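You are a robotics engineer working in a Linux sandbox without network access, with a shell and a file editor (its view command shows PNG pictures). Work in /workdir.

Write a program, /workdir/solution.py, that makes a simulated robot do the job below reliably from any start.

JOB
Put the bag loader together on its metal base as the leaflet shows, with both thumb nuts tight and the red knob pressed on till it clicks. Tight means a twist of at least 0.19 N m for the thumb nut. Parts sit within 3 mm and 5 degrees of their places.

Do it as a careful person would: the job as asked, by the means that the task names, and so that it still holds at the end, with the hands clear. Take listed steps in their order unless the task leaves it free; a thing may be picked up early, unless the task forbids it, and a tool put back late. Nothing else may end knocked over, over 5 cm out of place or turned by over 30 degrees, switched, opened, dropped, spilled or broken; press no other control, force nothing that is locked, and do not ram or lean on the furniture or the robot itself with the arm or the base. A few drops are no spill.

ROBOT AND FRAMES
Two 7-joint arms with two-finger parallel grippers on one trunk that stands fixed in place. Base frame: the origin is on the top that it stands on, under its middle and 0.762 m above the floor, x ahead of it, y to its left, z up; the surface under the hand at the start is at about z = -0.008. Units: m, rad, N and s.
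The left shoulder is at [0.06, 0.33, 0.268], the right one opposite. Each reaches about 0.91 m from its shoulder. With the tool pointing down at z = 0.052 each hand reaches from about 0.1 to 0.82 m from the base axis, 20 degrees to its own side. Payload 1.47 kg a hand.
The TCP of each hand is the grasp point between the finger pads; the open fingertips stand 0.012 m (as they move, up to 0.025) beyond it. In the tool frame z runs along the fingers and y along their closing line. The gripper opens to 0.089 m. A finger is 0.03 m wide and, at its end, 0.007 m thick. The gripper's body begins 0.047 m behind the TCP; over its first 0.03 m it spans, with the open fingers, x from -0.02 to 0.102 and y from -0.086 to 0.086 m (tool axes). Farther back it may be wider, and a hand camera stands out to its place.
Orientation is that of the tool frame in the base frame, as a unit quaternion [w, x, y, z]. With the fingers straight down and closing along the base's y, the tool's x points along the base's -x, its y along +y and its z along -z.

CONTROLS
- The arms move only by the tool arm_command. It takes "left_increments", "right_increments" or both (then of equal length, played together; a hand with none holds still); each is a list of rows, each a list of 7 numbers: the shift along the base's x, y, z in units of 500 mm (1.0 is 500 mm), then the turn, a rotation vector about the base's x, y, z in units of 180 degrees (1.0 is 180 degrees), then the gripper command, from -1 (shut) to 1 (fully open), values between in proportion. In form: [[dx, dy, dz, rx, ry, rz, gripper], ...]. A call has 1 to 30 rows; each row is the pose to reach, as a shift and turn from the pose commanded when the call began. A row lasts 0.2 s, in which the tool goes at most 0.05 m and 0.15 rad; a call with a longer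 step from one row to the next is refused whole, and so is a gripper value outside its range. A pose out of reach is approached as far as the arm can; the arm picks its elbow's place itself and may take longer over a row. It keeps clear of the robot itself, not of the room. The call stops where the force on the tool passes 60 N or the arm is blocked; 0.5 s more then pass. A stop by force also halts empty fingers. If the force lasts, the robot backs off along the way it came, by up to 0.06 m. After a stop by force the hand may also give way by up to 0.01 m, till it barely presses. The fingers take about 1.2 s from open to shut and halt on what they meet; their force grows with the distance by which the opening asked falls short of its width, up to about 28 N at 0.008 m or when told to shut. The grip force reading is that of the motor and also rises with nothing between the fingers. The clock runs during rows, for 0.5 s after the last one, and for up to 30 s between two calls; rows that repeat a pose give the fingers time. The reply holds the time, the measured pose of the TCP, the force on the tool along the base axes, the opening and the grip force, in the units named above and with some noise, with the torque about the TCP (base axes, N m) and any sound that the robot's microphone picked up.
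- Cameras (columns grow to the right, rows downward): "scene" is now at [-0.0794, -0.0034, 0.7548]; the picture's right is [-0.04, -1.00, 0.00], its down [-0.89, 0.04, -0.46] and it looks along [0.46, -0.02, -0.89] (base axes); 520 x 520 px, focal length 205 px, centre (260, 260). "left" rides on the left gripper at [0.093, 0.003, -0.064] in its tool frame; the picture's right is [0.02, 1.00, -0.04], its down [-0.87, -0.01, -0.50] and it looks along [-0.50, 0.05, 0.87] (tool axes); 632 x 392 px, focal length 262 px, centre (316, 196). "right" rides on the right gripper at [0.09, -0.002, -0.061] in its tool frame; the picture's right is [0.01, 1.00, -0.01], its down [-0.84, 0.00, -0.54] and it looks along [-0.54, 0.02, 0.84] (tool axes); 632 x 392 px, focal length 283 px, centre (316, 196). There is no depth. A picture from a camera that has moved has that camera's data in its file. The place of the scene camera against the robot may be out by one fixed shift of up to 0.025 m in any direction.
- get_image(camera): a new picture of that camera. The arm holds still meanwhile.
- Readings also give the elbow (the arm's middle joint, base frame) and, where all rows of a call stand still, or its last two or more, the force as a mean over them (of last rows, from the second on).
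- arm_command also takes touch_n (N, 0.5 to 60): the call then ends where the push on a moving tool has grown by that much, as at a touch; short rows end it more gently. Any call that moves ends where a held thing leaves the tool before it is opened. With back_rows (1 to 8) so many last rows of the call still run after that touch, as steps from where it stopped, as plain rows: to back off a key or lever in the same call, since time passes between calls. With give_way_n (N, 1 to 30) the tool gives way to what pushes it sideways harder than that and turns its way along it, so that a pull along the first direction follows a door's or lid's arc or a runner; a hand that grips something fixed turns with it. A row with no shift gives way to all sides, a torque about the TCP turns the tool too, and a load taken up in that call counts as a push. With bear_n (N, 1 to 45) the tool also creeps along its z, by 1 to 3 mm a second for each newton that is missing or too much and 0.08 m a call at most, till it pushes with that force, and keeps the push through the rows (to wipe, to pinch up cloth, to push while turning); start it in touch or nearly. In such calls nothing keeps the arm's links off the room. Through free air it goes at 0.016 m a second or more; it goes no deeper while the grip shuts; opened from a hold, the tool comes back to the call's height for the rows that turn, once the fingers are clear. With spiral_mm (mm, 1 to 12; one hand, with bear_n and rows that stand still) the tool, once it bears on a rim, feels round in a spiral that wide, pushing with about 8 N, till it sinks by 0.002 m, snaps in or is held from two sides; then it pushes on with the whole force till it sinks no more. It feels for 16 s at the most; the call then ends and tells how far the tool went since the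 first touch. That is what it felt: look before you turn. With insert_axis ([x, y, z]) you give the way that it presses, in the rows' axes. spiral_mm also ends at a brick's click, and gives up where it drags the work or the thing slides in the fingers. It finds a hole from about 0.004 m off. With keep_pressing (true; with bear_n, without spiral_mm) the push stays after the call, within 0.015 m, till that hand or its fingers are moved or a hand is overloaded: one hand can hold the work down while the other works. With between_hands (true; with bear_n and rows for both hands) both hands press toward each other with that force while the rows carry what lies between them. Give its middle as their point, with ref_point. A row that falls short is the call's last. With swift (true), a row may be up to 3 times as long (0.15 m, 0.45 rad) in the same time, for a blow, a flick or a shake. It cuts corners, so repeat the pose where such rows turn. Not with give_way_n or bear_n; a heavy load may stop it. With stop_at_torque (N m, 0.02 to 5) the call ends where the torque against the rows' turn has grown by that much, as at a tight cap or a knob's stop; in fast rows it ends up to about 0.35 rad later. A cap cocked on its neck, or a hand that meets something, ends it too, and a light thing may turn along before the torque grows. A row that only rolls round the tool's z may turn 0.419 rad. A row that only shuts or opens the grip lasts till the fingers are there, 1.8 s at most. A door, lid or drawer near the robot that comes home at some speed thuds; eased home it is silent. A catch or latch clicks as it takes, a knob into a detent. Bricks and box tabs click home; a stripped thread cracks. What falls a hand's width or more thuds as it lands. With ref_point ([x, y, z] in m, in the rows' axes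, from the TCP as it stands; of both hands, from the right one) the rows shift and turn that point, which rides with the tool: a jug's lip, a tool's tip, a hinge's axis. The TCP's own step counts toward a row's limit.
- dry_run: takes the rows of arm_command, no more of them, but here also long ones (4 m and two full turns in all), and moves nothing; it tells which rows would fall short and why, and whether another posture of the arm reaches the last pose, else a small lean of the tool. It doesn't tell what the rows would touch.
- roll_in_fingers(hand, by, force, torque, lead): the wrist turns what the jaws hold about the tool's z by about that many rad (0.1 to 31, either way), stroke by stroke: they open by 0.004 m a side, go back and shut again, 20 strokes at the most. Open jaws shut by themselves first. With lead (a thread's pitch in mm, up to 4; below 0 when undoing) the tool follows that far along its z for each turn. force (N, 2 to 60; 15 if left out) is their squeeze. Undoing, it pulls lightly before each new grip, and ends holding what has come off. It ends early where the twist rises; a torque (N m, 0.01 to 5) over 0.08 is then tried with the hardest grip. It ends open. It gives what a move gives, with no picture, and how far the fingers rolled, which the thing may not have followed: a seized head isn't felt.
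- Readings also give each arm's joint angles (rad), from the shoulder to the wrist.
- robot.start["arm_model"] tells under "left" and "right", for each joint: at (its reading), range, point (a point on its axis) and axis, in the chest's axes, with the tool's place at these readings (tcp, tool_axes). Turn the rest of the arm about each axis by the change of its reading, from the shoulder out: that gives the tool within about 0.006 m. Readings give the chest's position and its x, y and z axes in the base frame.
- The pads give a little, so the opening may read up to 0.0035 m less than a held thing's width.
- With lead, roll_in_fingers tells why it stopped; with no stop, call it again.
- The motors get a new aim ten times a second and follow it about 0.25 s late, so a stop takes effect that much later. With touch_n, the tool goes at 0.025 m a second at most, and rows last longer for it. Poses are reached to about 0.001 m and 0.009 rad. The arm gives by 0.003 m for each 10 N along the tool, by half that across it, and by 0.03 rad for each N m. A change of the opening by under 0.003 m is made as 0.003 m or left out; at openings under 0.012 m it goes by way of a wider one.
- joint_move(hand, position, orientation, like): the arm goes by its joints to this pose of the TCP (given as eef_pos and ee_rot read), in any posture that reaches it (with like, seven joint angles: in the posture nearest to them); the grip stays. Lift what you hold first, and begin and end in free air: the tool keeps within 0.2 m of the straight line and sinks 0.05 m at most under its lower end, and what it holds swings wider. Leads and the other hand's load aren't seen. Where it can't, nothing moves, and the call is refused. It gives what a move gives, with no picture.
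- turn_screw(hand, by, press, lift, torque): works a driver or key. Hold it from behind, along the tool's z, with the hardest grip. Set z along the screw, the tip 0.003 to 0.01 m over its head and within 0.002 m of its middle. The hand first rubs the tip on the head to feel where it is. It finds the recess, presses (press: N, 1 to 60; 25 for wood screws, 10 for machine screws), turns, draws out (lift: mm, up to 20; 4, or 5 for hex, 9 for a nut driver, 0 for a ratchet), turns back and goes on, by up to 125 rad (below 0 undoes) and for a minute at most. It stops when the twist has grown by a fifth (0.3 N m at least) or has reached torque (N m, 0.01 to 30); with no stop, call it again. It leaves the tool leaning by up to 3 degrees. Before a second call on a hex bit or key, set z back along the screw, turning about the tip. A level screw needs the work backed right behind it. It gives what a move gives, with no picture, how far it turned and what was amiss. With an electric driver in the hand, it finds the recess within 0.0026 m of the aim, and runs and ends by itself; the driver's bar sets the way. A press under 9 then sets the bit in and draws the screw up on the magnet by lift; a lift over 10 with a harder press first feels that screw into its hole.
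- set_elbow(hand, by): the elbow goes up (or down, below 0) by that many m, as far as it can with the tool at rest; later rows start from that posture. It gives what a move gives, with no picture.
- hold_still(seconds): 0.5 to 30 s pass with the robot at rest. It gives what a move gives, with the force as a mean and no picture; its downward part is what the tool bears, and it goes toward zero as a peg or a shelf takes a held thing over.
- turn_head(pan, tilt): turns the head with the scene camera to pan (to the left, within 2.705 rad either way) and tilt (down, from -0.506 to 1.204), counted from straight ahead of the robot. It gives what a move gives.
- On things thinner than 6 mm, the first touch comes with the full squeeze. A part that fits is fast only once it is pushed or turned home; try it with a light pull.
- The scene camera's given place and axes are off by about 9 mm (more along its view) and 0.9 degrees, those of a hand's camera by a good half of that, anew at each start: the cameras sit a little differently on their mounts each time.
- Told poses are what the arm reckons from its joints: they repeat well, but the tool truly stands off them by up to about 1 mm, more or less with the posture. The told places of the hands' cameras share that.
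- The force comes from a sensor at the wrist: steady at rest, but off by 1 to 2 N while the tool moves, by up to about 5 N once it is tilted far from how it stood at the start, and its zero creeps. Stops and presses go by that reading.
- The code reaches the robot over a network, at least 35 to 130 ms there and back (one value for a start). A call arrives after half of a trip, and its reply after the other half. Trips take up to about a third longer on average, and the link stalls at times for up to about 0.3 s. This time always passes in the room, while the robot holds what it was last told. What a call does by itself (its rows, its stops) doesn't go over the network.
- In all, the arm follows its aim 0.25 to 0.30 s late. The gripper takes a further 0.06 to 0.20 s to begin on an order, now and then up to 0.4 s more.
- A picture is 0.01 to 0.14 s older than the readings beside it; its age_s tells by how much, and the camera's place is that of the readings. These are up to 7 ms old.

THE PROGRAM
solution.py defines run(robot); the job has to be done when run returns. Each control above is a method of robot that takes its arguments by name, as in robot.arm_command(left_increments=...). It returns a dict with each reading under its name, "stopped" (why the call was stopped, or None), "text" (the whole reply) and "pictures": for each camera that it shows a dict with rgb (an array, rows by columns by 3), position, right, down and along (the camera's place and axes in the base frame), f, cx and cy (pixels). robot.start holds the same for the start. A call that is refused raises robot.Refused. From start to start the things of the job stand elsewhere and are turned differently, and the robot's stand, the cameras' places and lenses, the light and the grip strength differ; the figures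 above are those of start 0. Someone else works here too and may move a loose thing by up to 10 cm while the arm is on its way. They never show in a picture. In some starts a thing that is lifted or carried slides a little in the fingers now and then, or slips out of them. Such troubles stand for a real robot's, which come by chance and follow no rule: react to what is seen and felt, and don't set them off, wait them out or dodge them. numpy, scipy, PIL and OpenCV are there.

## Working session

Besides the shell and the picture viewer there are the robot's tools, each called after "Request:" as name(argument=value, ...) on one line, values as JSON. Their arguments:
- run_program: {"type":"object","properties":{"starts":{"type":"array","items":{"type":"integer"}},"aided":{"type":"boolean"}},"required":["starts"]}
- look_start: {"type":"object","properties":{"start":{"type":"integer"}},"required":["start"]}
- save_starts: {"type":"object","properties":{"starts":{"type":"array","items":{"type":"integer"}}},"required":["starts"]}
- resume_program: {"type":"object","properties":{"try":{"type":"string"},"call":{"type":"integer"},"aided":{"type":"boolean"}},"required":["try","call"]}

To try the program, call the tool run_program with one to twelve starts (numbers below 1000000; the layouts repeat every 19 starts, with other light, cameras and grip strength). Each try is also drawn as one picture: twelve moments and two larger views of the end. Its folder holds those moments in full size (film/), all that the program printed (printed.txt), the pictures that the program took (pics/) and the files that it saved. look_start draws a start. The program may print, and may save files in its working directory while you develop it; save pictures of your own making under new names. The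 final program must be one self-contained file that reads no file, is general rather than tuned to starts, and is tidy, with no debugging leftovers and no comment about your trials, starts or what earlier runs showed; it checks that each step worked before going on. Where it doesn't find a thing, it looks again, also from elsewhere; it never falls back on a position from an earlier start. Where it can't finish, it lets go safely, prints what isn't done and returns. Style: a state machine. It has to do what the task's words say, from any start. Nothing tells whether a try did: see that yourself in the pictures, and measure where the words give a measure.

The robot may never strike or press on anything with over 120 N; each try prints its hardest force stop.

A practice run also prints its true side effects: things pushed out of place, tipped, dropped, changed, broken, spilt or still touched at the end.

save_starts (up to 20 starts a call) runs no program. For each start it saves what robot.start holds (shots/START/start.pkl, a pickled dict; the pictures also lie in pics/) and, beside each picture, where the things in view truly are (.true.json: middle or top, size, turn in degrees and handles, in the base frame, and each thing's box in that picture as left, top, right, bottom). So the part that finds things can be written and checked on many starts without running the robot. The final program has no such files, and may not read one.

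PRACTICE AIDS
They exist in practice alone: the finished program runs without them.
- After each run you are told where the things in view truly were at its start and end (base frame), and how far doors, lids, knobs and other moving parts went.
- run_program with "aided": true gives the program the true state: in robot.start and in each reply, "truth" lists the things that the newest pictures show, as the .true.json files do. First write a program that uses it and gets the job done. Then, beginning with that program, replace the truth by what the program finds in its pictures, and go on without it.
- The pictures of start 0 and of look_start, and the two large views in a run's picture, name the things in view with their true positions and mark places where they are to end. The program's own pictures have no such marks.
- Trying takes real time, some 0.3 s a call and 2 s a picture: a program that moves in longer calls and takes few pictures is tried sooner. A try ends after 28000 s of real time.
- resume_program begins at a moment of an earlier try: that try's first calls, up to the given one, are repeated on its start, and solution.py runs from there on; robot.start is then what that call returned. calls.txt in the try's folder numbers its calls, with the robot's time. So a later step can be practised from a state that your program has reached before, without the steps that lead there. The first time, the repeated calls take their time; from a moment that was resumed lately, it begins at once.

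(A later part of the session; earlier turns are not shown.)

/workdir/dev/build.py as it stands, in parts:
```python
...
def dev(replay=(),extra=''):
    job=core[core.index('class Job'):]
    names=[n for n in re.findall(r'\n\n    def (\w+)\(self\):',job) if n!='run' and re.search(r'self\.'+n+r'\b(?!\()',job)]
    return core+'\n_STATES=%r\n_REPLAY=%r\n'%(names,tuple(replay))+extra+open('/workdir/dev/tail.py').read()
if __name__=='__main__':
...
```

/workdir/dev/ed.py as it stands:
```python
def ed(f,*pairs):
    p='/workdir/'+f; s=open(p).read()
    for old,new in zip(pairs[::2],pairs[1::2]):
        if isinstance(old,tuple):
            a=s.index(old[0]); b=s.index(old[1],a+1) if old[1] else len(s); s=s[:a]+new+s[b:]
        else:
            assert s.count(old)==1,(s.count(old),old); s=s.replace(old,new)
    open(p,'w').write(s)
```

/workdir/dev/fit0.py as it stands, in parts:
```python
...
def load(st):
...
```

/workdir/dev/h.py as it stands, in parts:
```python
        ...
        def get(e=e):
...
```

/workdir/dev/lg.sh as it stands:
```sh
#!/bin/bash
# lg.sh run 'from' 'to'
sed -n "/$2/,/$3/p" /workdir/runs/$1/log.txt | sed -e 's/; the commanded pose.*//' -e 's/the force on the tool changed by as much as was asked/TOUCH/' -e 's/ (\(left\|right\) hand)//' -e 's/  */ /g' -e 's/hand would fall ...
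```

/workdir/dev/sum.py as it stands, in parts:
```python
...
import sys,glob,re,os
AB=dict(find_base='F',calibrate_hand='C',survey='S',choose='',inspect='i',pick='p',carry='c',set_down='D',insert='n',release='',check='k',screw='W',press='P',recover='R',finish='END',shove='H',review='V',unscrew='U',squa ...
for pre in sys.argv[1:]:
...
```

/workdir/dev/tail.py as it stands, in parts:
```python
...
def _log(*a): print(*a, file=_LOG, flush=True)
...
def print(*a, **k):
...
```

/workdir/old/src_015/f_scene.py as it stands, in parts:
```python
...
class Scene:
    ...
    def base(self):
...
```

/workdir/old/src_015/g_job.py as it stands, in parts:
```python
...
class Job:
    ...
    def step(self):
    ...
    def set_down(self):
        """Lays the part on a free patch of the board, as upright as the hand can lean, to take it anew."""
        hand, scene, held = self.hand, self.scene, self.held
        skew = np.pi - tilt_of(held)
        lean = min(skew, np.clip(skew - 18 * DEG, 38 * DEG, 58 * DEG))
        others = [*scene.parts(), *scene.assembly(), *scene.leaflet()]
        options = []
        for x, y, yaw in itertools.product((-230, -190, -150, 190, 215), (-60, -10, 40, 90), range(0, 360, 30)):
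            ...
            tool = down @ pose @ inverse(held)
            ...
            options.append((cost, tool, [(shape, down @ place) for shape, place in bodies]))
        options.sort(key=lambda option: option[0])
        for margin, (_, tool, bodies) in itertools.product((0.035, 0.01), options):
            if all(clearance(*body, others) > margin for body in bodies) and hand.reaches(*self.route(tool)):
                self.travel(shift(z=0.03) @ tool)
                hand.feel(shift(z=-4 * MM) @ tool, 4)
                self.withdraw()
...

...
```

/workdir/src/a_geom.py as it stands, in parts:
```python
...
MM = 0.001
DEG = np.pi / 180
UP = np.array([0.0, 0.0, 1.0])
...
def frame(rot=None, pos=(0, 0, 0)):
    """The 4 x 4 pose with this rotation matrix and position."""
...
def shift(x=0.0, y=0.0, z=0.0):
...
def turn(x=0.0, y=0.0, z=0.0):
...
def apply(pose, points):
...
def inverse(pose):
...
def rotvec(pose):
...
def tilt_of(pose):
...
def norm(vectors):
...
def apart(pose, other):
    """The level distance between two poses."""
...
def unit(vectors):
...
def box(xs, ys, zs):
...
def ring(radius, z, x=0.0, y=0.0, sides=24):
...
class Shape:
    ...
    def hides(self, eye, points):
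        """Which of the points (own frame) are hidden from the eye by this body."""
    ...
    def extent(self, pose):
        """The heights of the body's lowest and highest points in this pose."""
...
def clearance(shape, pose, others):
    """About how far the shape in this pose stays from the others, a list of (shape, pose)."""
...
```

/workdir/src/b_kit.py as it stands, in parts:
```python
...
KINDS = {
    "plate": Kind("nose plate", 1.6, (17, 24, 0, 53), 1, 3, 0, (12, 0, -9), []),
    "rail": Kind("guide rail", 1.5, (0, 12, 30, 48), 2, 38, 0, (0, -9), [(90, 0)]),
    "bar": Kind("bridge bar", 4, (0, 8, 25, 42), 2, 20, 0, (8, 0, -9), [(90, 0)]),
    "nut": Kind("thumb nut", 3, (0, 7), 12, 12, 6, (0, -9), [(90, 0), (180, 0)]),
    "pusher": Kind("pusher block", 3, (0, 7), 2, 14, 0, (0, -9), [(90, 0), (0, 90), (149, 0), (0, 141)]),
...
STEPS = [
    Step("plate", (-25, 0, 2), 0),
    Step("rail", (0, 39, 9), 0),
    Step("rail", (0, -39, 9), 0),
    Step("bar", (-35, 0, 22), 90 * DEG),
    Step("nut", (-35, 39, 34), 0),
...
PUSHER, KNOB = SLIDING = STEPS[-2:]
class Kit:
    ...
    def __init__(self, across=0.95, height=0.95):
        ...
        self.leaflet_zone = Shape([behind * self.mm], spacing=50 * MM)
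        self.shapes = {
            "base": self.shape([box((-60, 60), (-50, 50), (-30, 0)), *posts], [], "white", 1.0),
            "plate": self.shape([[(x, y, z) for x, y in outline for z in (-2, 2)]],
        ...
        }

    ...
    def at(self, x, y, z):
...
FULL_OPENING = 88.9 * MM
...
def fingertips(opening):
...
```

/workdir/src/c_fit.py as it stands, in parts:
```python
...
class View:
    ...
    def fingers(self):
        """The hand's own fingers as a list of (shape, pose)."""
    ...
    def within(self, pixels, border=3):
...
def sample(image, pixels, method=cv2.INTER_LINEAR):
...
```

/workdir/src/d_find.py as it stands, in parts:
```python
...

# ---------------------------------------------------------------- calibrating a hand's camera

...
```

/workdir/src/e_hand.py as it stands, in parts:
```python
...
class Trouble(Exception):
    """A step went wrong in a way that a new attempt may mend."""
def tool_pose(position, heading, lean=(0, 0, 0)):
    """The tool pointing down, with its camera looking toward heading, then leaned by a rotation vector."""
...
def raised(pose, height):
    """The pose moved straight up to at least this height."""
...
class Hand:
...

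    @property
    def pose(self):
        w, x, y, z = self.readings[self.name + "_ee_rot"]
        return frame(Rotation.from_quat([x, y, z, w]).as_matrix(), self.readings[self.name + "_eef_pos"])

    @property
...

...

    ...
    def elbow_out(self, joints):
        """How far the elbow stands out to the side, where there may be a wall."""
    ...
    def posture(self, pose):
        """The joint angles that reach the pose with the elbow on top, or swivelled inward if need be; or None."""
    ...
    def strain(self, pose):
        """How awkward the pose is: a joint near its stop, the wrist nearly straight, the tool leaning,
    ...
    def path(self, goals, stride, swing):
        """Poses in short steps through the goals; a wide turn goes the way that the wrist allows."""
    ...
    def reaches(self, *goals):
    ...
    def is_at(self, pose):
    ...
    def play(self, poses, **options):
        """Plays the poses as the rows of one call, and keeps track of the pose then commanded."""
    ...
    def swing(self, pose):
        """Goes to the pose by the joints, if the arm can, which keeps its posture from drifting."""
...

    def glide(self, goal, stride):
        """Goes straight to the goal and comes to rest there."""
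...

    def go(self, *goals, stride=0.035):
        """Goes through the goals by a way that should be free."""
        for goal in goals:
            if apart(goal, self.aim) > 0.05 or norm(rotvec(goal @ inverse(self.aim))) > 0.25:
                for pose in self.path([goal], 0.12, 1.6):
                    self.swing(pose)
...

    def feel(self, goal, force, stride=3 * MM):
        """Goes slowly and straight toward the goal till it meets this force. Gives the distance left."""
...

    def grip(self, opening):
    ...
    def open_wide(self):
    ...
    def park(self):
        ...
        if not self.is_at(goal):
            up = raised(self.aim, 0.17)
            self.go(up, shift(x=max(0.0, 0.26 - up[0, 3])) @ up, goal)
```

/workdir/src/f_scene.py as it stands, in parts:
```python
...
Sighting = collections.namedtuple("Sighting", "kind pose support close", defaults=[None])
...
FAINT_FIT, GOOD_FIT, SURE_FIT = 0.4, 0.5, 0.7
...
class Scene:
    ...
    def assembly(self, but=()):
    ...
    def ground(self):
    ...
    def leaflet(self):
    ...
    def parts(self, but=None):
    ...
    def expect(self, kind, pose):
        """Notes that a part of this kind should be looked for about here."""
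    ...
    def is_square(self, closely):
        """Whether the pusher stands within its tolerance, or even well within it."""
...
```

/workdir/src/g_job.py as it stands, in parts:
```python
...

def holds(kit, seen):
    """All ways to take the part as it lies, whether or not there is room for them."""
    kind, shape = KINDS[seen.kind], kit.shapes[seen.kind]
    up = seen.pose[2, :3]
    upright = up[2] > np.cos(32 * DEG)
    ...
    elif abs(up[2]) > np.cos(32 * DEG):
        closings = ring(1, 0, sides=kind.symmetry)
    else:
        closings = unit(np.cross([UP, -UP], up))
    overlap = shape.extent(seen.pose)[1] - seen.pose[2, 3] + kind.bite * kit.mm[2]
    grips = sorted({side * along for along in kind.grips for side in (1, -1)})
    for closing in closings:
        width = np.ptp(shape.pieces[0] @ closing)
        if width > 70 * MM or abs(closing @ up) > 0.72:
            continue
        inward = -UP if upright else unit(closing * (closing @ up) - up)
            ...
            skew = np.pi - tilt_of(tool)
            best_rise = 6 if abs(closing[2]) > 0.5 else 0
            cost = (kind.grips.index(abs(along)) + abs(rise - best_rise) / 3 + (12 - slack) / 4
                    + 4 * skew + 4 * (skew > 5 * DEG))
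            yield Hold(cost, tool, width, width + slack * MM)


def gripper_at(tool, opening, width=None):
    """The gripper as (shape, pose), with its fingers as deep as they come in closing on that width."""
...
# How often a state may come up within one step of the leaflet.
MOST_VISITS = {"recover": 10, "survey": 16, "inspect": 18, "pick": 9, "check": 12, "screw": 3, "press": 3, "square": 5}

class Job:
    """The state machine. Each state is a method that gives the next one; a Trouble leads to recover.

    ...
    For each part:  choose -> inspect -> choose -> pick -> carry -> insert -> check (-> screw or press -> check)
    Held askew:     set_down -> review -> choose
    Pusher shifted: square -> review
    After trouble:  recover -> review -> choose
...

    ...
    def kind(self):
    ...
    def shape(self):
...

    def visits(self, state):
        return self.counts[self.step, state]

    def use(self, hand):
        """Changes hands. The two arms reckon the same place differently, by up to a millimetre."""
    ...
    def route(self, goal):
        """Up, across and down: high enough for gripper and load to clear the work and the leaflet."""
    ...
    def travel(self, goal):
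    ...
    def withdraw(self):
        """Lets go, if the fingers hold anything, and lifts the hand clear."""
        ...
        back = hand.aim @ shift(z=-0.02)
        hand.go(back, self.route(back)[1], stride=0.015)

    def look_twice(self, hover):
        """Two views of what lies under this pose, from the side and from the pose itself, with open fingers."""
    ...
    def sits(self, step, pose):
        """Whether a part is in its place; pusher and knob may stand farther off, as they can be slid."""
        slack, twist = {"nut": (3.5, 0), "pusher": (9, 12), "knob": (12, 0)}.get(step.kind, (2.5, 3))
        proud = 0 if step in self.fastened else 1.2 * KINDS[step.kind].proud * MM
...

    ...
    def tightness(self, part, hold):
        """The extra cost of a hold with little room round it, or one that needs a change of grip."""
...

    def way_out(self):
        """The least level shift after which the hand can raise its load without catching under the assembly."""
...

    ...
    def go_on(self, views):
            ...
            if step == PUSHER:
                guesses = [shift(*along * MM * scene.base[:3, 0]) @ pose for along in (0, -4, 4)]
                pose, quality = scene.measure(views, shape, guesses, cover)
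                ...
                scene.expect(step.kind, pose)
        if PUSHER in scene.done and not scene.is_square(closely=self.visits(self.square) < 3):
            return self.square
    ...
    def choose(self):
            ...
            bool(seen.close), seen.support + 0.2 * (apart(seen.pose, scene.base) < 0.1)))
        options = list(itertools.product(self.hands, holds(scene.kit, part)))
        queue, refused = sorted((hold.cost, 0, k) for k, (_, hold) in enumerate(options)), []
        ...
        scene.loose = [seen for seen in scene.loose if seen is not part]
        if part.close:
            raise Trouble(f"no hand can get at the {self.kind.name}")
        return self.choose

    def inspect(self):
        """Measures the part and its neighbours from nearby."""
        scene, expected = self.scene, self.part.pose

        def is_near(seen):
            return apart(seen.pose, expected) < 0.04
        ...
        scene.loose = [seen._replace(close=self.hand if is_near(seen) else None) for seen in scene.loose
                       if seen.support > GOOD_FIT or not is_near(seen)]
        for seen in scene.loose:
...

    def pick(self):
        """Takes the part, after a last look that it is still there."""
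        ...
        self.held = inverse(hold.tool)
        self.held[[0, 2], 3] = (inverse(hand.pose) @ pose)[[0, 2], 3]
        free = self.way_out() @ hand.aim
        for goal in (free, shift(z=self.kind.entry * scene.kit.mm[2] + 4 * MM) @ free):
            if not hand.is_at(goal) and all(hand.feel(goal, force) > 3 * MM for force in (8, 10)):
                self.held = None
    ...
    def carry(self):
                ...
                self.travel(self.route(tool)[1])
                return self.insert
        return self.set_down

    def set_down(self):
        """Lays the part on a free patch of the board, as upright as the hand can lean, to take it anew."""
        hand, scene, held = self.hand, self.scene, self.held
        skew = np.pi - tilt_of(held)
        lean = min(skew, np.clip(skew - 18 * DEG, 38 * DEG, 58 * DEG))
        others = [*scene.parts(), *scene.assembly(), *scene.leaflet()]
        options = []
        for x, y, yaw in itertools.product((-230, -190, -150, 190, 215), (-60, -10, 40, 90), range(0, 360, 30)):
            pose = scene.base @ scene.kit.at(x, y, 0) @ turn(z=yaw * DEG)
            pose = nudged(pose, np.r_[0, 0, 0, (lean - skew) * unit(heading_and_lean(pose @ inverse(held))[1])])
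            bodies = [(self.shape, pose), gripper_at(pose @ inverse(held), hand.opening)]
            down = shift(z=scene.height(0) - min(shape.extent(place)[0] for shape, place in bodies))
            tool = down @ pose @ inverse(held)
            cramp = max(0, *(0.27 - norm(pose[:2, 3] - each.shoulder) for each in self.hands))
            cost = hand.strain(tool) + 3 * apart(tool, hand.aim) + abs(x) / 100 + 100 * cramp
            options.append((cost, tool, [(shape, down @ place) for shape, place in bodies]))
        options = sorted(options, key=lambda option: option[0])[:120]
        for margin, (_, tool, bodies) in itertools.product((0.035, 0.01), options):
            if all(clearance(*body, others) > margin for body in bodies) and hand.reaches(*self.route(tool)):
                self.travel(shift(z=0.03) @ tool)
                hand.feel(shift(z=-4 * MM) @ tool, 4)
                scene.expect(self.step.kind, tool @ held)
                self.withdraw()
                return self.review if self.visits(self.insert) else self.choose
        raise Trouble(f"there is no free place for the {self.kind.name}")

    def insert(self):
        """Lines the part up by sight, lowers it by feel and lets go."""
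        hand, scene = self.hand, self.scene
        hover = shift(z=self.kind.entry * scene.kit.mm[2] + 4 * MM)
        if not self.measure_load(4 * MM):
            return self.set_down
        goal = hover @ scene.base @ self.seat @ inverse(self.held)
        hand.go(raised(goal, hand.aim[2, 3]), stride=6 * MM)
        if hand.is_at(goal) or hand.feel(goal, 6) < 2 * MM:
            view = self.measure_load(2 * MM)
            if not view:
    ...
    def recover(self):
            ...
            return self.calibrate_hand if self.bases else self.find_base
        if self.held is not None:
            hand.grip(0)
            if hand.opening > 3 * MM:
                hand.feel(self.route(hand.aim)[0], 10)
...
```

```bash
cd /workdir && cat > /tmp/e.py <<'E'
import sys; sys.path.insert(0,'/workdir/dev')
from ed import ed
ed('src/e_hand.py',
'''            if apart(goal, self.aim) > 0.05 or norm(rotvec(goal @ inverse(self.aim))) > 0.25:
''','''            is_wide = apart(goal, self.aim) > 0.05 or norm(rotvec(goal @ inverse(self.aim))) > 0.25
            if is_wide or self.elbow_out(self.joints) and goal[2, 3] > self.aim[2, 3] + 0.05:
''')
ed('src/b_kit.py',
'''        self.shapes = {
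''','''        self.countersinks = {"rail": box((-35, 35), [0], [9]), "bar": box((-39, 39), [0], [4])}
        self.shapes = {
''')
ed('src/d_find.py',
'''# ---------------------------------------------------------------- calibrating''',
'''def countersink_contrast(views, kit, kind, pose):
    """How unevenly the light falls round a part's holes. Only its upper face is countersunk."""
    circles = np.vstack([ring(radius, 0, sides=16) for radius in (3, 3.5, 4, 5, 7)])
    ticks, contrasts = np.linspace(-1.8, 1.8, 37), []
    for view, hole in itertools.product(views, kit.countersinks.get(kind, [])):
        around = apply(pose, (hole + circles) * kit.mm)
        points = apply(pose, (hole + box(ticks, ticks, [0])[:, None] + circles) * kit.mm)
        pixels = view.pixels(apply(inverse(view.pose), points))
        hidden = any(finger.hides(apply(inverse(tool), view.pose[:3, 3]), apply(inverse(tool), around)).any()
                     for finger, tool in view.fingers())
        if view.within(pixels).all() and not hidden:
            colours = sample(view.rgb, pixels).reshape(-1, 5, 16, 3)
            chroma = np.ptp(colours[:, :3], axis=3)
            centred = colours[((chroma[..., :8] - chroma[..., 8:]) ** 2).sum(axis=(1, 2)).argmin()].sum(axis=2)
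            cone, flat = np.fft.rfft(centred[3:])[:, 1] / (8 * centred[4].mean())
            contrasts.append(abs(cone - flat * 5 / 7))
    return np.median(contrasts) if len(contrasts) > 2 else np.inf


# ---------------------------------------------------------------- calibrating''')
ed('src/f_scene.py',
'        closings = unit(np.cross([UP, -UP], up))\n','        closings = [*unit(np.cross([UP, -UP], up)), UP, -UP]\n',
'''        width = np.ptp(shape.pieces[0] @ closing)
        if width > 70 * MM or abs(closing @ up) > 0.72:
''','''        spans = np.vstack(shape.pieces) @ closing
        width = np.ptp(spans)
        if width > 70 * MM or abs(closing @ up) > 0.72 or abs(spans.min() + spans.max()) > 2 * MM:
''',
('            best_rise = 6','            yield Hold'),
'''            cost = (kind.grips.index(abs(along)) + rise / 3 + (12 - slack) / 4
                    + 4 * skew + 4 * (skew > 5 * DEG) + 5 * abs(closing[2]))
''')
ed('src/g_job.py',
'''MOST_VISITS = {"recover": 10, "survey": 16, "inspect": 18, "pick": 9, "check": 12, "screw": 3, "press": 3, "square": 5}''',
'''MOST_VISITS = {"recover": 12, "survey": 16, "inspect": 28, "drag": 5, "pick": 14, "check": 12,
               "screw": 3, "press": 3, "square": 5}''',
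'''    Held askew:     set_down -> review -> choose
''','''    Hemmed in:      drag -> review -> choose
    Held askew:     (hand_over ->) set_down -> choose
''',
'''    def visits(self, state):''','''    @property
    def other_hand(self):
        return next(hand for hand in self.hands if hand is not self.hand)

    def visits(self, state):''',
'''        if part.close:
            raise Trouble(f"no hand can get at the {self.kind.name}")
        return self.choose
''','''        return self.drag if part.close else self.choose
''',
'''                       if seen.support > GOOD_FIT or not is_near(seen)]''','''                       if seen.support > enough or not is_near(seen)]''',
'''        scene, expected = self.scene, self.part.pose
''','''        scene, expected = self.scene, self.part.pose
        enough = GOOD_FIT - 0.02 * max(0, self.visits(self.inspect) - 3)
''',
'''        self.held[[0, 2], 3] = (inverse(hand.pose) @ pose)[[0, 2], 3]
''','''        self.held[[0, 2], 3] = (inverse(hand.pose) @ pose)[[0, 2], 3]
        if self.is_on_its_back([*self.views, view], pose):
            self.held = self.held @ turn(x=np.pi)
''',
'''    def way_out(self):''','''    def is_on_its_back(self, views, pose):
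        """Whether a rail or bar shows its plain face. One that was not handled yet has to show it beyond doubt."""
        doubt = 0.027 if self.visits(self.pick) > 1 else 0.012
        return tilt_of(pose) < 0.6 and countersink_contrast(views, self.scene.kit, self.step.kind, pose) < doubt

    def way_out(self):''',
'''                return self.insert
        return self.set_down

''','''                return self.insert
        return self.hand_over if tilt_of(held) < 115 * DEG else self.set_down

    def hand_over(self):
        """Passes a part that lay on its side or back to the other hand, which takes it the right way up."""
        giver, taker, scene = self.hand, self.other_hand, self.scene
        given, slack = inverse(self.held), 24 * MM
        in_the_way = [gripper_at(given, giver.opening + slack, giver.opening), gripper_at(given, giver.opening)]
        options = sorted(holds(scene.kit, Sighting(self.step.kind, np.eye(4), 1)), key=lambda hold: hold.cost)
        hold = next((hold for hold in options
                     if clearance(*gripper_at(hold.tool, hold.width), in_the_way) > 8 * MM), None)
        if hold is None:
            return self.set_down
        facing = Rotation.align_vectors([(0, giver.side, 0)], [(hold.tool - given)[:3, 2]])[0].as_matrix()
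        meetings = [shift(x, 0, z) @ turn(y=spin * DEG) @ frame(facing)
                    for x, z, spin in itertools.product((0.27, 0.35), (0.17, 0.25), range(0, 360, 30))]
        meetings = [(pose @ given, pose @ hold.tool) for pose in meetings]
        for offer, take in sorted(meetings, key=lambda pair: giver.strain(pair[0]) + taker.strain(pair[1]))[:12]:
            ready = take @ shift(z=-0.08)
            if all(clearance(*gripper_at(tool, FULL_OPENING), scene.leaflet()) > 0.01 for tool in (offer, take, ready)) \\
                    and giver.reaches(*self.route(offer)) and taker.reaches(ready):
                break
        else:
            return self.set_down
        self.travel(offer)
        taker.grip(hold.width + slack)
        taker.go(ready)
        if taker.feel(take, 8) > 3 * MM:
            raise Trouble(f"the {taker.name} hand did not get to the {self.kind.name}")
        taker.grip(0)
        if abs(taker.opening - hold.width) > 4 * MM:
            raise Trouble(f"the {taker.name} hand missed the {self.kind.name}")
        giver.grip(giver.opening + slack)
        giver.go(giver.aim @ shift(z=-0.045))
        self.use(taker)
        self.hold, self.held = hold, inverse(hold.tool)
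        return self.set_down

''',
'''    def pick(self):''','''    def drag(self):
        """Draws a part that the jaws cannot get round into the open, with the shut fingertips on its top."""
        scene, part = self.scene, self.part
        others = [*scene.parts(), *scene.assembly(), *scene.ground()]
        easy = sorted(holds(scene.kit, part), key=lambda hold: hold.cost)[:24]

        def helps(way):
            moved = part._replace(pose=shift(*way) @ part.pose)
            return (all(clearance(self.shape, shift(*t * way + 4 * MM * UP) @ part.pose, others) > -MM for t in (0.5, 1))
                    and any(self.tightness(moved, hold) + hand.strain(moved.pose @ hold.tool) < 12
                            for hold in easy for hand in self.hands))

        ways = [scene.base[:3, :3] @ way for far in (18, 35, 55) for way in ring(far * MM, 0, sides=12)]
        way = next(filter(helps, ways), 0.04 * unit((apply(scene.base, (0.2, 0, 0)) - part.pose[:3, 3]) * (1, 1, 0)))
        top = np.r_[part.pose[:2, 3], self.shape.extent(part.pose)[1] + fingertips(0)]
        options = itertools.product(self.hands, (tool_pose(top, heading * DEG) for heading in range(0, 360, 15)))
        hand, tool = min(options, key=lambda option: option[0].strain(option[1])
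                         - min(4, clearance(*gripper_at(option[1], 0), others + scene.leaflet()) / MM))
        scene.expect(part.kind, shift(*way / 2) @ part.pose)
        self.use(hand)
        if not hand.reaches(*self.route(tool)):
            raise Trouble(f"no hand can get at the {self.kind.name}")
        hand.grip(0)
        self.travel(shift(z=0.04) @ tool)
        if hand.feel(shift(z=-0.012) @ tool, 3) > 2 * MM:
            hand.play(hand.path([shift(*way) @ hand.aim], 3 * MM, 0.1), bear_n=4)
        self.withdraw()
        return self.review

    def pick(self):''',
'''        if self.held is not None:
            hand.grip(0)
''','''        self.other_hand.open_wide()
        self.other_hand.park()
        if self.held is not None:
            hand.grip(0)
''')
ed('src/e_hand.py',
'''            up = raised(self.aim, 0.17)
''','''            up = raised(self.aim @ shift(z=-0.04), 0.17)
''')
ed('src/g_job.py','        giver.go(giver.aim @ shift(z=-0.045))\n','')
E
python3 /tmp/e.py && python3 dev/build.py && cat > dev/t35.py <<'E'
exec(open('/workdir/dev/h.py').read())
class R: pass
r=R(); r.start=pickle.load(open('/workdir/shots/14/start.pkl','rb'))
job=Job(r); kit=job.scene.kit; giver,taker=job.hands
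for kind,fall,flip in(('rail',(90,0),0),('rail',(0,0),1),('bar',(0,0),1),('pusher',(90,0),0),('pusher',(0,90),0),('pusher',(149,0),0),('pusher',(0,141),0),('nut',(180,0),0),('knob',(180,0),0),('knob',(73,0),0)):
    t=time.time()
    h0=min(holds(kit,Sighting(kind,turn(*np.multiply(fall,DEG)),1)),key=lambda h:h.cost); held=inverse(h0.tool)@turn(x=np.pi*flip); given=inverse(held)
    itw=[gripper_at(given,h0.width+.024,h0.width),gripper_at(given,h0.width)]
    hold=next((h for h in sorted(holds(kit,Sighting(kind,np.eye(4),1)),key=lambda h:h.cost) if clearance(*gripper_at(h.tool,h.width),itw)>8*MM),None)
    print(kind,fall,flip,'tilt %.0f'%(tilt_of(held)/DEG),hold and (round(hold.cost,1),hold.tool[:3,3]*1000,hold.width),'%.1fs'%(time.time()-t))
    if not hold: continue
    facing=Rotation.align_vectors([(0,giver.side,0)],[(hold.tool-given)[:3,2]])[0].as_matrix()
    M=[shift(x,0,z)@turn(y=spin*DEG)@frame(facing) for x,z,spin in itertools.product((0.27,0.35),(0.17,0.25),range(0,360,30))]
    M=sorted(((giver.strain(p@given),taker.strain(p@hold.tool),p) for p in M),key=lambda m:m[0]+m[1])
    for a,b,p in M[:3]: print('   %.1f %.1f'%(a,b),p[:3,3],(p@given)[:3,2],giver.posture(p@given),taker.posture(p@hold.tool))
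E
python3 dev/t35.py
```

```text
Traceback (most recent call last):
  File "/tmp/e.py", line 35, in <module>
    ed('src/f_scene.py',
    ~~^^^^^^^^^^^^^^^^^^
  File "/workdir/dev/ed.py", line 7, in ed
    assert s.count(old)==1,(s.count(old),old); s=s.replace(old,new)
           ^^^^^^^^^^^^^^^
AssertionError: (0, '        closings = unit(np.cross([UP, -UP], up))\n')
python3.13: can't open file '/workdir/dev/t35.py': [Errno 2] No such file or directory
```

```bash
cd /workdir && python3 - <<'E'
s=open('/tmp/e.py').read()
s=s[:s.index("ed('src/e_hand.py'")]+s[s.index("ed('src/f_scene.py'"):].replace('f_scene','g_job')
open('/tmp/e.py','w').write(s)
E
python3 /tmp/e.py && python3 dev/build.py; cat > dev/t35.py <<'E'
exec(open('/workdir/dev/h.py').read())
class R: pass
r=R(); r.start=pickle.load(open('/workdir/shots/14/start.pkl','rb'))
job=Job(r); kit=job.scene.kit; giver,taker=job.hands
for kind,fall,flip in(('rail',(90,0),0),('rail',(0,0),1),('bar',(0,0),1),('pusher',(90,0),0),('pusher',(0,90),0),('pusher',(149,0),0),('pusher',(0,141),0),('nut',(180,0),0),('knob',(180,0),0),('knob',(73,0),0)):
    t=time.time()
    h0=min(holds(kit,Sighting(kind,turn(*np.multiply(fall,DEG)),1)),key=lambda h:h.cost); held=inverse(h0.tool)@turn(x=np.pi*flip); given=inverse(held)
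    itw=[gripper_at(given,h0.width+.024,h0.width),gripper_at(given,h0.width)]
    hold=next((h for h in sorted(holds(kit,Sighting(kind,np.eye(4),1)),key=lambda h:h.cost) if clearance(*gripper_at(h.tool,h.width),itw)>8*MM),None)
    print(kind,fall,flip,'tilt %.0f'%(tilt_of(held)/DEG),hold and (round(hold.cost,1),hold.tool[:3,3]*1000,hold.width),'%.1fs'%(time.time()-t))
    if not hold: continue
    facing=Rotation.align_vectors([(0,giver.side,0)],[(hold.tool-given)[:3,2]])[0].as_matrix()
    M=[shift(x,0,z)@turn(y=spin*DEG)@frame(facing) for x,z,spin in itertools.product((0.27,0.35),(0.17,0.25),range(0,360,30))]
    M=sorted(((giver.strain(p@given),taker.strain(p@hold.tool),p) for p in M),key=lambda m:m[0]+m[1])
    for a,b,p in M[:3]: print('   %.1f %.1f'%(a,b),p[:3,3],(p@given)[:3,2],giver.posture(p@given),taker.posture(p@hold.tool))
E
python3 dev/t35.py
```

```text
rail (90, 0) 0 tilt 90 (np.float64(3.0), array([48.  ,  0.  , 22.47]), np.float64(0.0171)) 0.1s
   0.8 3.2 [0.35 0.   0.17] [ 0.   -0.71 -0.71] [ 0.62 -0.27  0.    2.63  1.22  0.66 -0.34] [ 0.54 -0.13  0.    2.48  1.18  0.72  2.77]
   1.0 3.9 [0.27 0.   0.17] [ 0.   -0.71 -0.71] [ 0.5  -0.55  0.3   2.83  1.36  0.68 -0.26] [ 0.7  -0.37  0.    2.72  1.24  0.61  2.84]
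   1.6 4.7 [0.27 0.   0.25] [-0.61 -0.71 -0.35] [ 0.35 -0.06  0.    2.35  1.07  1.58  0.39] [ 0.34  0.09  0.    2.3   1.06  1.55 -2.84]
rail (0, 0) 1 tilt 0 (np.float64(3.0), array([48.  ,  0.  , 22.47]), np.float64(0.0171)) 0.0s
   6.5 4.7 [0.35 0.   0.25] [-0. -1.  0.] [ 0.24 -0.14  0.    2.73  1.77  1.45  1.59] [ 0.21 -0.09  0.    2.59  1.74  1.45  1.67]
   6.4 5.0 [0.35 0.   0.25] [-0. -1.  0.] [ 0.24 -0.14  0.    2.73  1.77  1.45  1.07] [ 0.22 -0.19  0.    2.64  1.75  1.43  1.2 ]
   6.8 5.1 [0.35 0.   0.25] [ 0. -1.  0.] [ 0.24 -0.14  0.    2.73  1.77  1.45  2.11] [0.2  0.   0.   2.57 1.74 1.46 2.13]
bar (0, 0) 1 tilt 0 (np.float64(3.0), array([42.  ,  0.  , 20.05]), np.float64(0.0228)) 0.0s
   6.9 5.3 [0.35 0.   0.25] [-0. -1.  0.] [ 0.25 -0.14  0.    2.72  1.78  1.44  1.59] [ 0.22 -0.09  0.    2.61  1.75  1.44  1.66]
   6.8 5.5 [0.35 0.   0.25] [-0. -1.  0.] [ 0.25 -0.14  0.    2.72  1.78  1.44  1.06] [ 0.24 -0.19  0.    2.65  1.76  1.42  1.18]
   7.2 5.6 [0.35 0.   0.25] [ 0. -1.  0.] [ 0.25 -0.14  0.    2.72  1.78  1.44  2.11] [ 0.21 -0.01  0.    2.59  1.75  1.46  2.13]
pusher (90, 0) 0 tilt 125 None 0.3s
pusher (0, 90) 0 tilt 125 None 0.2s
pusher (149, 0) 0 tilt 66 (np.float64(0.0), array([ 0. ,  0. , 20.8]), np.float64(0.0285)) 0.0s
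   1.2 2.3 [0.35 0.   0.17] [ 0.   -0.84 -0.54] [ 0.52 -0.22  0.    2.66  1.53  0.81  0.88] [ 0.52 -0.23  0.    2.66  1.52  0.82  2.46]
   1.5 2.7 [0.27 0.   0.17] [ 0.   -0.84 -0.54] [ 0.56 -0.49  0.15  2.88  1.66  0.75  0.94] [ 0.56 -0.5   0.15  2.89  1.65  0.76  2.52]
   1.3 3.7 [0.35 0.   0.25] [ 0.   -0.84 -0.54] [ 0.51 -0.42  0.    2.62  1.31  0.86  1.19] [ 0.5  -0.42  0.    2.62  1.3   0.87  2.77]
pusher (0, 141) 0 tilt 74 None 0.2s
nut (180, 0) 0 tilt 35 None 0.7s
knob (180, 0) 0 tilt 35 None 0.7s
knob (73, 0) 0 tilt 142 None 0.7s
```

```bash
cd /workdir && cat > dev/trick.py <<'E'

def _hook(job):
    """Puts parts into awkward states on purpose, once each."""
    carry = Job.carry; seen = set()
    def f(s):
        k = STEPS.index(s.step)
        if k not in seen:
            seen.add(k)
            if k in TURNS:
                s.held = s.held @ turn(x=TURNS[k] * DEG); _log('>> TRICK turn', TURNS[k])
            if k in PUTS:
                x, y, z, yaw = PUTS[k]
                goal = min((s.scene.base @ s.scene.kit.at(x, y, z) @ tool_pose((0, 0, 0), (yaw + a) * DEG) @ shift(*-s.held[:3, 3]) for a in (0, 180)), key=s.hand.strain)
                s.travel(shift(z=0.03) @ goal); s.hand.feel(goal, 4); s.hand.grip(s.hand.opening + 0.006); s.hand.go(shift(z=0.04) @ s.hand.aim); s.hand.grip(0)
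                raise Trouble('TRICK put')
        return carry(s)
    f.__name__ = 'carry'; Job.carry = f
TURNS = {1: 90, 2: 180, 3: 180}
PUTS = {4: (-7, 14, 33, 0), 7: (-9, 15, 31, 0)}
E
python3 dev/build.py dev/trick.py
```

```text
(no output)
```

Request:
run_program(starts=[18,6,0], aided=true)

```text
start 18: the program ran to its end; ended at 1759 s after 1023 calls; force stops 0; side effects: none; picture: runs/025_start18/film.png
truly, at the start (base frame, m): nose plate middle [0.402, -0.022, 0.016], turned 103.0 degrees; guide rail middle [0.22, 0.075, 0.011], turned -143.0 degrees; guide rail middle [0.316, 0.191, 0.011], turned 47.0 degrees; bridge bar middle [0.284, -0.205, 0.014], turned 120.0 degrees; pusher block middle [0.433, -0.15, 0.018], turned 19.0 degrees; thumb nut middle [0.195, -0.217, 0.004], turned 158.0 degrees; thumb nut middle [0.403, -0.211, 0.01], turned -121.0 degrees; pusher knob middle [0.176, 0.005, 0.015], turned 22.0 degrees; bag loader leaflet middle [0.551, 0.028, 0.112], turned -77.0 degrees; bag loader kitting board middle [0.31, -0.05, 0.005], turned -77.0 degrees; loader base middle [0.287, -0.075, 0.034], turned -77.0 degrees
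truly, at the end (base frame, m): nose plate middle [0.282, -0.052, 0.032], turned -77.0 degrees; guide rail middle [0.323, -0.066, 0.038], turned -77.0 degrees; guide rail middle [0.252, -0.083, 0.038], turned 103.0 degrees; bridge bar middle [0.28, -0.043, 0.05], turned -77.0 degrees; pusher block middle [0.293, -0.1, 0.049], turned -77.0 degrees; thumb nut middle [0.244, -0.05, 0.061], turned 76.0 degrees; thumb nut middle [0.316, -0.034, 0.061], turned -101.0 degrees; pusher knob middle [0.293, -0.1, 0.066], turned 4.0 degrees; loader base middle [0.287, -0.074, 0.034], turned -77.0 degrees
The bag loader is put together.

start 6: the program ran to its end; ended at 2825 s after 1753 calls; force stops 0; side effects: none; picture: runs/025_start6/film.png
truly, at the start (base frame, m): nose plate middle [0.305, -0.008, 0.018], turned -110.0 degrees; guide rail middle [0.108, 0.087, 0.013], turned 93.0 degrees; guide rail middle [0.228, 0.172, 0.013], turned 154.0 degrees; bridge bar middle [0.138, -0.093, 0.016], turned -97.0 degrees; pusher block middle [0.288, -0.155, 0.02], turned -170.0 degrees; thumb nut middle [0.246, 0.115, 0.012], turned 49.0 degrees; thumb nut middle [0.213, -0.188, 0.012], turned 136.0 degrees; pusher knob middle [0.18, -0.22, 0.017], turned 165.0 degrees; bag loader leaflet middle [0.455, -0.033, 0.112], turned -103.0 degrees; bag loader kitting board middle [0.217, 0.014, 0.007], turned -103.0 degrees; loader base middle [0.187, 0.003, 0.035], turned -103.0 degrees
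truly, at the end (base frame, m): nose plate middle [0.192, 0.026, 0.033], turned -103.0 degrees; guide rail middle [0.221, -0.005, 0.039], turned 77.0 degrees; guide rail middle [0.153, 0.011, 0.039], turned 77.0 degrees; bridge bar middle [0.195, 0.034, 0.05], turned -103.0 degrees; pusher block middle [0.297, 0.118, 0.02], turned -43.0 degrees; thumb nut middle [0.228, 0.026, 0.061], turned -126.0 degrees; thumb nut middle [0.16, 0.042, 0.061], turned 174.0 degrees; pusher knob middle [0.184, 0.012, 0.045], turned -35.0 degrees
Not done: pusher block, red knob

start 0: the program ran to its end; ended at 859 s after 629 calls; force stops 0; side effects: none; picture: runs/025_start0/film.png
truly, at the start (base frame, m): nose plate middle [0.406, -0.047, 0.014], turned -111.0 degrees; guide rail middle [0.191, 0.118, 0.009], turned -85.0 degrees; guide rail middle [0.379, 0.197, 0.009], turned 1.0 degrees; bridge bar middle [0.26, -0.161, 0.012], turned 57.0 degrees; pusher block middle [0.365, -0.156, 0.016], turned 72.0 degrees; thumb nut middle [0.319, -0.31, 0.001], turned -113.0 degrees; thumb nut middle [0.407, -0.214, 0.008], turned -85.0 degrees; pusher knob middle [0.207, 0.03, 0.013], turned 85.0 degrees; bag loader leaflet middle [0.557, -0.071, 0.12], turned -89.0 degrees; loader base middle [0.278, -0.058, 0.033], turned -92.0 degrees; bag loader kitting board middle [0.306, -0.041, 0.002], turned -92.0 degrees
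truly, at the end (base frame, m): nose plate middle [0.279, -0.035, 0.031], turned -93.0 degrees; guide rail middle [0.314, -0.061, 0.037], turned 87.0 degrees; guide rail middle [0.242, -0.057, 0.037], turned 88.0 degrees; bridge bar middle [0.236, 0.054, 0.004], turned 2.0 degrees; pusher block middle [0.365, -0.156, 0.016], turned 72.0 degrees; thumb nut middle [0.319, -0.31, 0.001], turned -113.0 degrees; thumb nut middle [0.407, -0.214, 0.008], turned -85.0 degrees; pusher knob middle [0.198, 0.027, 0.013], turned 72.0 degrees; loader base middle [0.278, -0.058, 0.033], turned -92.0 degrees; bag loader kitting board middle [0.306, -0.041, 0.002], turned -92.0 degrees; bag loader leaflet middle [0.557, -0.071, 0.12], turned -89.0 degrees
Not done: bridge bar, thumb nut, thumb nut, pusher block, red knob
```

```bash
cd /workdir && sed -i "s/shove='H'/hand_over='H',drag='G'/" dev/sum.py; python3 dev/sum.py 025; python3 dev/t24.py 025; grep -c REFUSED runs/025*/log.txt
```

```text
025_start0 n628 cpu66  0FCSCSipcnk 1ipcHDipcHDipcHDipcnk 2ipcHDipcHDipcnk 3ipcHDipcHDRRRRRRRRRRRREND | 588:right hand did not get through; 628:The hand could not be parked: right hand did; JUDGE 1 2 0 101![-78. -46. -45.]!a180 215![184.  98. -52.] 256![184. 170. -52.] 118![ 69.  90. -32.]!a16 146![-108.  -83.  -52.]
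025_start18 n1022 cpu143  0FCSCSipcnk 1ipcHDipcHDipcHDipcnk 2ipcHDipRiipcHDipcnk 3ipcHDipcHDipcnk 4ipRViGVipcnkWk 5ipcnkWk 6ipcnk 7ipRVipcnkPk 8END | 372:guide rail has moved; 670:TRICK put; JUDGE 1 0 1 1 1 1 1 1
025_start6 n1752 cpu213  0FCSCSipcnk 1ipcHDipcHDipcHDipcnk 2ipcHDipcHDipcnk 3ipcHDipcHDipcnk 4ipRVipcnkWk 5ipcnkWk 6ipRiipcnkQV 7ipRViiGVQRVQRV 6ipRVipcnnDVipcnnnDVipcnnnDVipcnnnDVipcnnnDVipcnnnDVipcnnnDVipcnnnDVipcnnnDVipcnnnDVipcnnnDViEND | 663:TRICK put; 837:pusher block has moved; 994:fingers met something on way to pusher block; JUDGE 0 1 1 1 1 1 183![-161.   82.  -29.]!a30 38![-32.  -5. -20.]!a70
025_start0 | l n48 [-0.04  0.38  0.54] minx -0.14 minz 0.49 | r n0 [ 0.11 -0.49  0.51] minx -0.14 minz 0.32
025_start18 | l n255 [-0.12  0.38  0.5 ] minx -0.15 minz 0.48 | r n0 [ 0.08 -0.51  0.51] minx -0.13 minz 0.49
025_start6 | l n815 [0.06 0.4  0.56] minx -0.17 minz 0.46 | r n0 [ 0.11 -0.48  0.52] minx -0.16 minz 0.47
runs/025_start0/log.txt:0
runs/025_start18/log.txt:0
runs/025_start6/log.txt:0
```

```bash
cd /workdir && python3 dev/t24.py 025_start0 right 560 594; dev/lg.sh 025_start0 '^576 ' '^592 ' 200;  echo; grep -nE '^(==|>>)|see knob' runs/025_start6/log.txt | awk -F: '$1>0' | sed -n '/inspect 7/,$p' | head -42 | cut -d: -f2- | cut -c1-150
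```

```text
579 [0.37 0.11 0.16] elb [ 0.14 -0.22  0.53] [ 0.92  0.29  0.05  1.87 -0.02  0.98 -0.02] 
580 [0.3  0.11 0.16] elb [ 0.14 -0.15  0.49] [ 1.15  0.56 -0.01  1.46 -0.15  1.6  -0.02] 
581 [0.23 0.1  0.16] elb [ 0.14 -0.07  0.38] [ 1.28  1.01  0.03  0.87 -0.21  2.27 -0.14] 
582 [0.23 0.1  0.11] elb [ 0.14 -0.06  0.37] [ 1.27  1.06  0.04  0.93 -0.2   2.16 -0.12] 
583 [0.23 0.1  0.07] elb [ 0.14 -0.06  0.35] [ 1.27  1.11  0.04  0.93 -0.2   2.1  -0.1 ] 
584 [0.23 0.1  0.07] elb [ 0.14 -0.06  0.35] [ 1.27  1.11  0.04  0.93 -0.2   2.1  -0.1 ] 
585 [0.23 0.12 0.08] elb [ 0.14 -0.05  0.32] [ 1.28  1.23  0.03  0.68 -0.2   2.23 -0.13] 
586 [0.23 0.12 0.16] elb [ 0.14 -0.05  0.33] [ 1.29  1.2   0.02  0.53 -0.23  2.41 -0.18] 
587 [0.23 0.12 0.16] elb [ 0.14 -0.05  0.33] [ 1.29  1.2   0.02  0.53 -0.23  2.41 -0.18] 
588 [0.23 0.12 0.16] elb [ 0.14 -0.05  0.33] [ 1.29  1.2   0.02  0.53 -0.23  2.41 -0.18] 
590 [0.23 0.12 0.16] elb [ 0.14 -0.05  0.33] [ 1.29  1.2   0.02  0.53 -0.23  2.41 -0.18] 
591 [0.23 0.12 0.16] elb [ 0.14 -0.05  0.33] [ 1.29  1.2   0.02  0.53 -0.23  2.41 -0.18] 
592 [0.23 0.12 0.16] elb [ 0.14 -0.05  0.33] [ 1.29  1.2   0.02  0.53 -0.23  2.41 -0.18] 
593 [0.23 0.12 0.16] elb [ 0.14 -0.05  0.33] [ 1.29  1.2   0.02  0.53 -0.23  2.41 -0.18] 
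594 [0.23 0.12 0.16] elb [ 0.14 -0.05  0.33] [ 1.29  1.2   0.02  0.53 -0.23  2.41 -0.18] 
576 dry r ok
577 dry l left : row 3 (row 3: the arm would meet the other arm; short by 0.054 m and 0.279 rad; no clear posture reaches the last pose from here)
== set_down 3 cpu 65
578 dry r ok
579 t812 r n6 d[ 0. 0. 110.7] p [367.2 111.1 158.8] F [-0.6, 0.4, -0.1] w22.0 g28 q7 -0.0 
580 t813 joint_move r p [299.4 105.8 158.5] F [-0.4, 1.6, 0.0] w22.0 g29 q7 -0.0 
581 t815 joint_move r p [230.2 100.4 159.2] F [0.0, 2.4, -0.2] w22.0 g28 q7 -0.1 
582 t816 r n4 d[ 0. 0. -54.] p [230.8 100.6 105.1] F [0.7, 2.0, 0.1] w22.0 g28 q7 -0.1 
583 t819 r n13 d[ 0. 0. -34.] {touch_n: 4} p [230.6 100.8 70.4] F [0.1, 2.4, -0.2] w22.0 g27 q7 -0.1 
584 t821 r n2 d[0. 0. 0.] p [230.6 100.7 70.5] F [0.4, 2.3, 0.0] w30.1 g0 q7 -0.1 
585 t822 r n3 d[ 1.8 16.9 10.6] p [232.7 117.3 81.3] F [0.0, 1.7, 0.1] w30.1 g0 q7 -0.1 
586 t824 r n8 d[ 0. 0. 97.4] p [232.7 117.5 156.5] F [0.2, 2.5, 0.1] w30.1 g0 q7 -0.2 right hand out of reach, approached as far as the arm can: row 6 (row 6: the arm would meet the other arm; short b
587 t825 r n3 d[ 0.1 0.1 22.5] p [232.7 117.4 156.4] F [0.2, 2.4, -0.1] w30.1 g0 q7 -0.2 right hand out of reach, approached as far as the arm can: row 1 (row 1: the arm would meet the other arm; shor
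588 t826 r n3 d[ 0.1 0.2 22.6] p [232.7 117.4 156.4] F [0.4, 2.5, -0.1] w30.1 g0 q7 -0.2 right hand out of reach, approached as far as the arm can: row 1 (row 1: the arm would meet the other arm; shor
>> Trouble: the right hand did not get through
== recover 3 cpu 66
589 t827 l n2 d[0. 0. 0.] p [300.2 420.4 260.2] F [0.2, 1.9, -0.1] w88.6 g0 q7 -0.9 
590 t828 r n3 d[ 1.7 16.9 10.6] p [232.7 117.4 156.4] F [0.5, 2.5, -0.1] w30.1 g0 q7 -0.2 right hand out of reach, approached as far as the arm can: row 1 (row 1: the arm is stretched; short by 0.01 m
591 t829 r n3 d[ 1.7 16.9 10.6] p [232.7 117.4 156.4] F [0.0, 2.3, 0.0] w30.1 g0 q7 -0.2 right hand out of reach, approached as far as the arm can: row 1 (row 1: the arm is stretched; short by 0.01 m 
592 t830 r n3 d[ 1.7 16.9 10.6] p [232.7 117.4 156.4] F [0.3, 2.3, -0.2] w30.1 g0 q7 -0.2 right hand out of reach, approached as far as the arm can: row 1 (row 1: the arm is stretched; short by 0.01 m

== inspect 7 cpu 101
   see knob q0.60 [ 180.1 -219.8   15.4] yaw -3.3 tilt 0.0
== choose 7 cpu 106
== pick 7 cpu 109
>> Trouble: TRICK put
== recover 7 cpu 110
== review 7 cpu 110
>> sits 6 True [ 0.7 -0.6  0.3] tilt 0.3 yaw 0.0
== choose 7 cpu 110
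== inspect 7 cpu 115
   see knob q0.66 [200.7   9.2  45.6] yaw 4.6 tilt 3.2
== choose 7 cpu 120
== inspect 7 cpu 129
   see knob q0.65 [200.8  10.5  45.4] yaw -2.8 tilt 0.3
== choose 7 cpu 133
== drag 7 cpu 143
== review 7 cpu 143
>> sits 6 True [ 7.3 -1.  -0.6] tilt 0.2 yaw 0.2
>> sits 6 False [ 7.3 -1.  -0. ] tilt 0.0 yaw 0.2
== square 7 cpu 144
>> Trouble: the fingers met something on the way to the pusher block
== recover 7 cpu 144
== review 7 cpu 144
>> sits 6 True [ 8.7 -0.8  0.2] tilt 0.1 yaw -0.9
>> sits 6 False [ 8.7 -0.8  0. ] tilt 0.0 yaw -0.9
== square 7 cpu 144
>> Trouble: the fingers met something on the way to the pusher block
== recover 7 cpu 144
== review 7 cpu 144
>> sits 6 False [14.3  0.2  0.2] tilt 0.1 yaw -3.2
== choose 6 cpu 144
== inspect 6 cpu 148
>> sits 6 False [14.2  0.1  0.3] tilt 0.2 yaw -3.4
== choose 6 cpu 156
== pick 6 cpu 156
>> Trouble: the fingers met something on the way to the pusher block
== recover 6 cpu 156
== review 6 cpu 156
== choose 6 cpu 156
== inspect 6 cpu 156
>> sits 6 False [14.5  0.3  0.5] tilt 0.9 yaw -3.0
== choose 6 cpu 164
```

```bash
cd /workdir && cat > /tmp/e.py <<'E'
import sys; sys.path.insert(0,'/workdir/dev')
from ed import ed
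ed('src/e_hand.py',
('    def glide(self','    def feel(self'),
'''    def glide(self, goal, stride, slack):
        """Goes straight to the goal and comes to rest there, or at most slack short of it."""
        for _ in range(3):
            stopped = self.play([*self.path([goal], stride, 0.135), goal][:30])["stopped"]
            if self.is_at(goal) and "held thing" not in (stopped or ""):
                return
            if stopped:
                raise Trouble(stopped)
        if norm((goal - self.pose)[:3, 3]) >= slack:
            raise Trouble(f"the {self.name} hand did not get through")

    def go(self, *goals, stride=0.035, exactly=True):
        """Goes through the goals by a way that should be free."""
        for k, goal in enumerate(goals, 1):
            is_wide = apart(goal, self.aim) > 0.05 or norm(rotvec(goal @ inverse(self.aim))) > 0.25
            if is_wide or self.elbow_out(self.joints) and goal[2, 3] > self.aim[2, 3] + 0.05:
                for pose in self.path([goal], 0.12, 1.6):
                    self.swing(pose)
            if exactly and k == len(goals):
                self.glide(goal, stride, 0)
            elif not self.is_at(goal):
                self.glide(goal, stride, 0.035)

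''')
ed('src/g_job.py',
'def holds(kit, seen):','def holds(scene, seen):',
'''    kind, shape = KINDS[seen.kind], kit.shapes[seen.kind]
''','''    kit = scene.kit
    kind, shape = KINDS[seen.kind], kit.shapes[seen.kind]
''',
'''        closings = ring(1, 0, sides=kind.symmetry)
''','''        along_base = ring(1, 0, sides=4) @ (inverse(scene.base) @ seen.pose)[:3, :3]
        closings = [*ring(1, 0, sides=kind.symmetry), *unit(along_base * (1, 1, 0))]
''',
'''    grips = sorted(''','''    narrowest = np.ptp(shape.pieces[0][:, 1])
    grips = sorted(''',
'''(skew > 5 * DEG) + 5 * abs(closing[2]))''','''(skew > 5 * DEG) + 5 * abs(closing[2]) + (width > 1.007 * narrowest))''',
'holds(scene.kit, part)))','holds(scene, part)))',
'holds(scene.kit, part), key=lambda hold: hold.cost)[:24]','holds(scene, part), key=lambda hold: hold.cost)[:24]',
'holds(scene.kit, Sighting','holds(scene, Sighting',
'stride=0.015)\n\n    def look_twice','stride=0.015, exactly=False)\n\n    def look_twice',
('        for offer, take in sorted(meetings','        if taker.feel(take'),
'''        meetings.sort(key=lambda pair: giver.strain(pair[0]) + taker.strain(pair[1]))
        for offer, take in meetings[:12]:
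            room = min(clearance(*gripper_at(tool, FULL_OPENING), scene.leaflet()) for tool in (offer, take))
            if room > 0.02 and giver.reaches(*self.route(offer)):
                break
        else:
            return self.set_down
        self.travel(offer)
        taker.grip(hold.width + slack)
        taker.go(take @ shift(z=-0.08))
''',
('        options = sorted(options, key=lambda option: option[0])[:120]','                self.travel(shift(z=0.03) @ tool)'),
'''        options.sort(key=lambda option: option[0])
        for (limit, margin), (cost, tool, bodies) in itertools.product([(10, 0.035), (10, 0.01), (25, 0.005)], options):
            if cost < limit and all(clearance(*body, others) > margin for body in bodies) \\
                    and hand.reaches(*self.route(tool)):
''',
'"pusher": (9, 12), "knob": (12, 0)}','"pusher": (18, 12), "knob": (20, 0)}',
'for along in (0, -4, 4)]','for along in (0, -5, 5, 11)]',
'''        if PUSHER in scene.done and not scene.is_square(''','''        if self.step in scene.done and PUSHER in scene.done and not scene.is_square(''')
E
python3 /tmp/e.py && grep -n "easy = " src/g_job.py
```

```text
385:        easy = sorted(holds(scene, part), key=lambda hold: hold.cost)[:24]
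```

```bash
cd /workdir && cat > /tmp/e.py <<'E'
import sys; sys.path.insert(0,'/workdir/dev')
from ed import ed
ed('src/g_job.py','hold.cost)[:24]','hold.cost)[:64]',
('            return (all(clearance(self.shape, shift(*t','        ways = '),
'''            room = min(clearance(self.shape, shift(*t * way + 4 * MM * UP) @ part.pose, others) for t in (0.5, 1))
            tools = (moved.pose @ hold.tool for hold in easy if self.tightness(moved, hold) < np.inf)
            return room > -MM and any(hand.strain(tool) < 10 for tool in tools for hand in self.hands)

''')
E
python3 /tmp/e.py; sed -i 's/^TURNS = .*/TURNS = {3: 180}/; s/^PUTS = .*/PUTS = {2: (0, 18, 34, 0), 4: (-7, -14, 33, 0), 5: (-80, 40, -2, 0), 6: (0, 70, -5, 0), 7: (-9, 15, 31, 0)}/' dev/trick.py; python3 dev/build.py dev/trick.py
```

```text
(no output)
```

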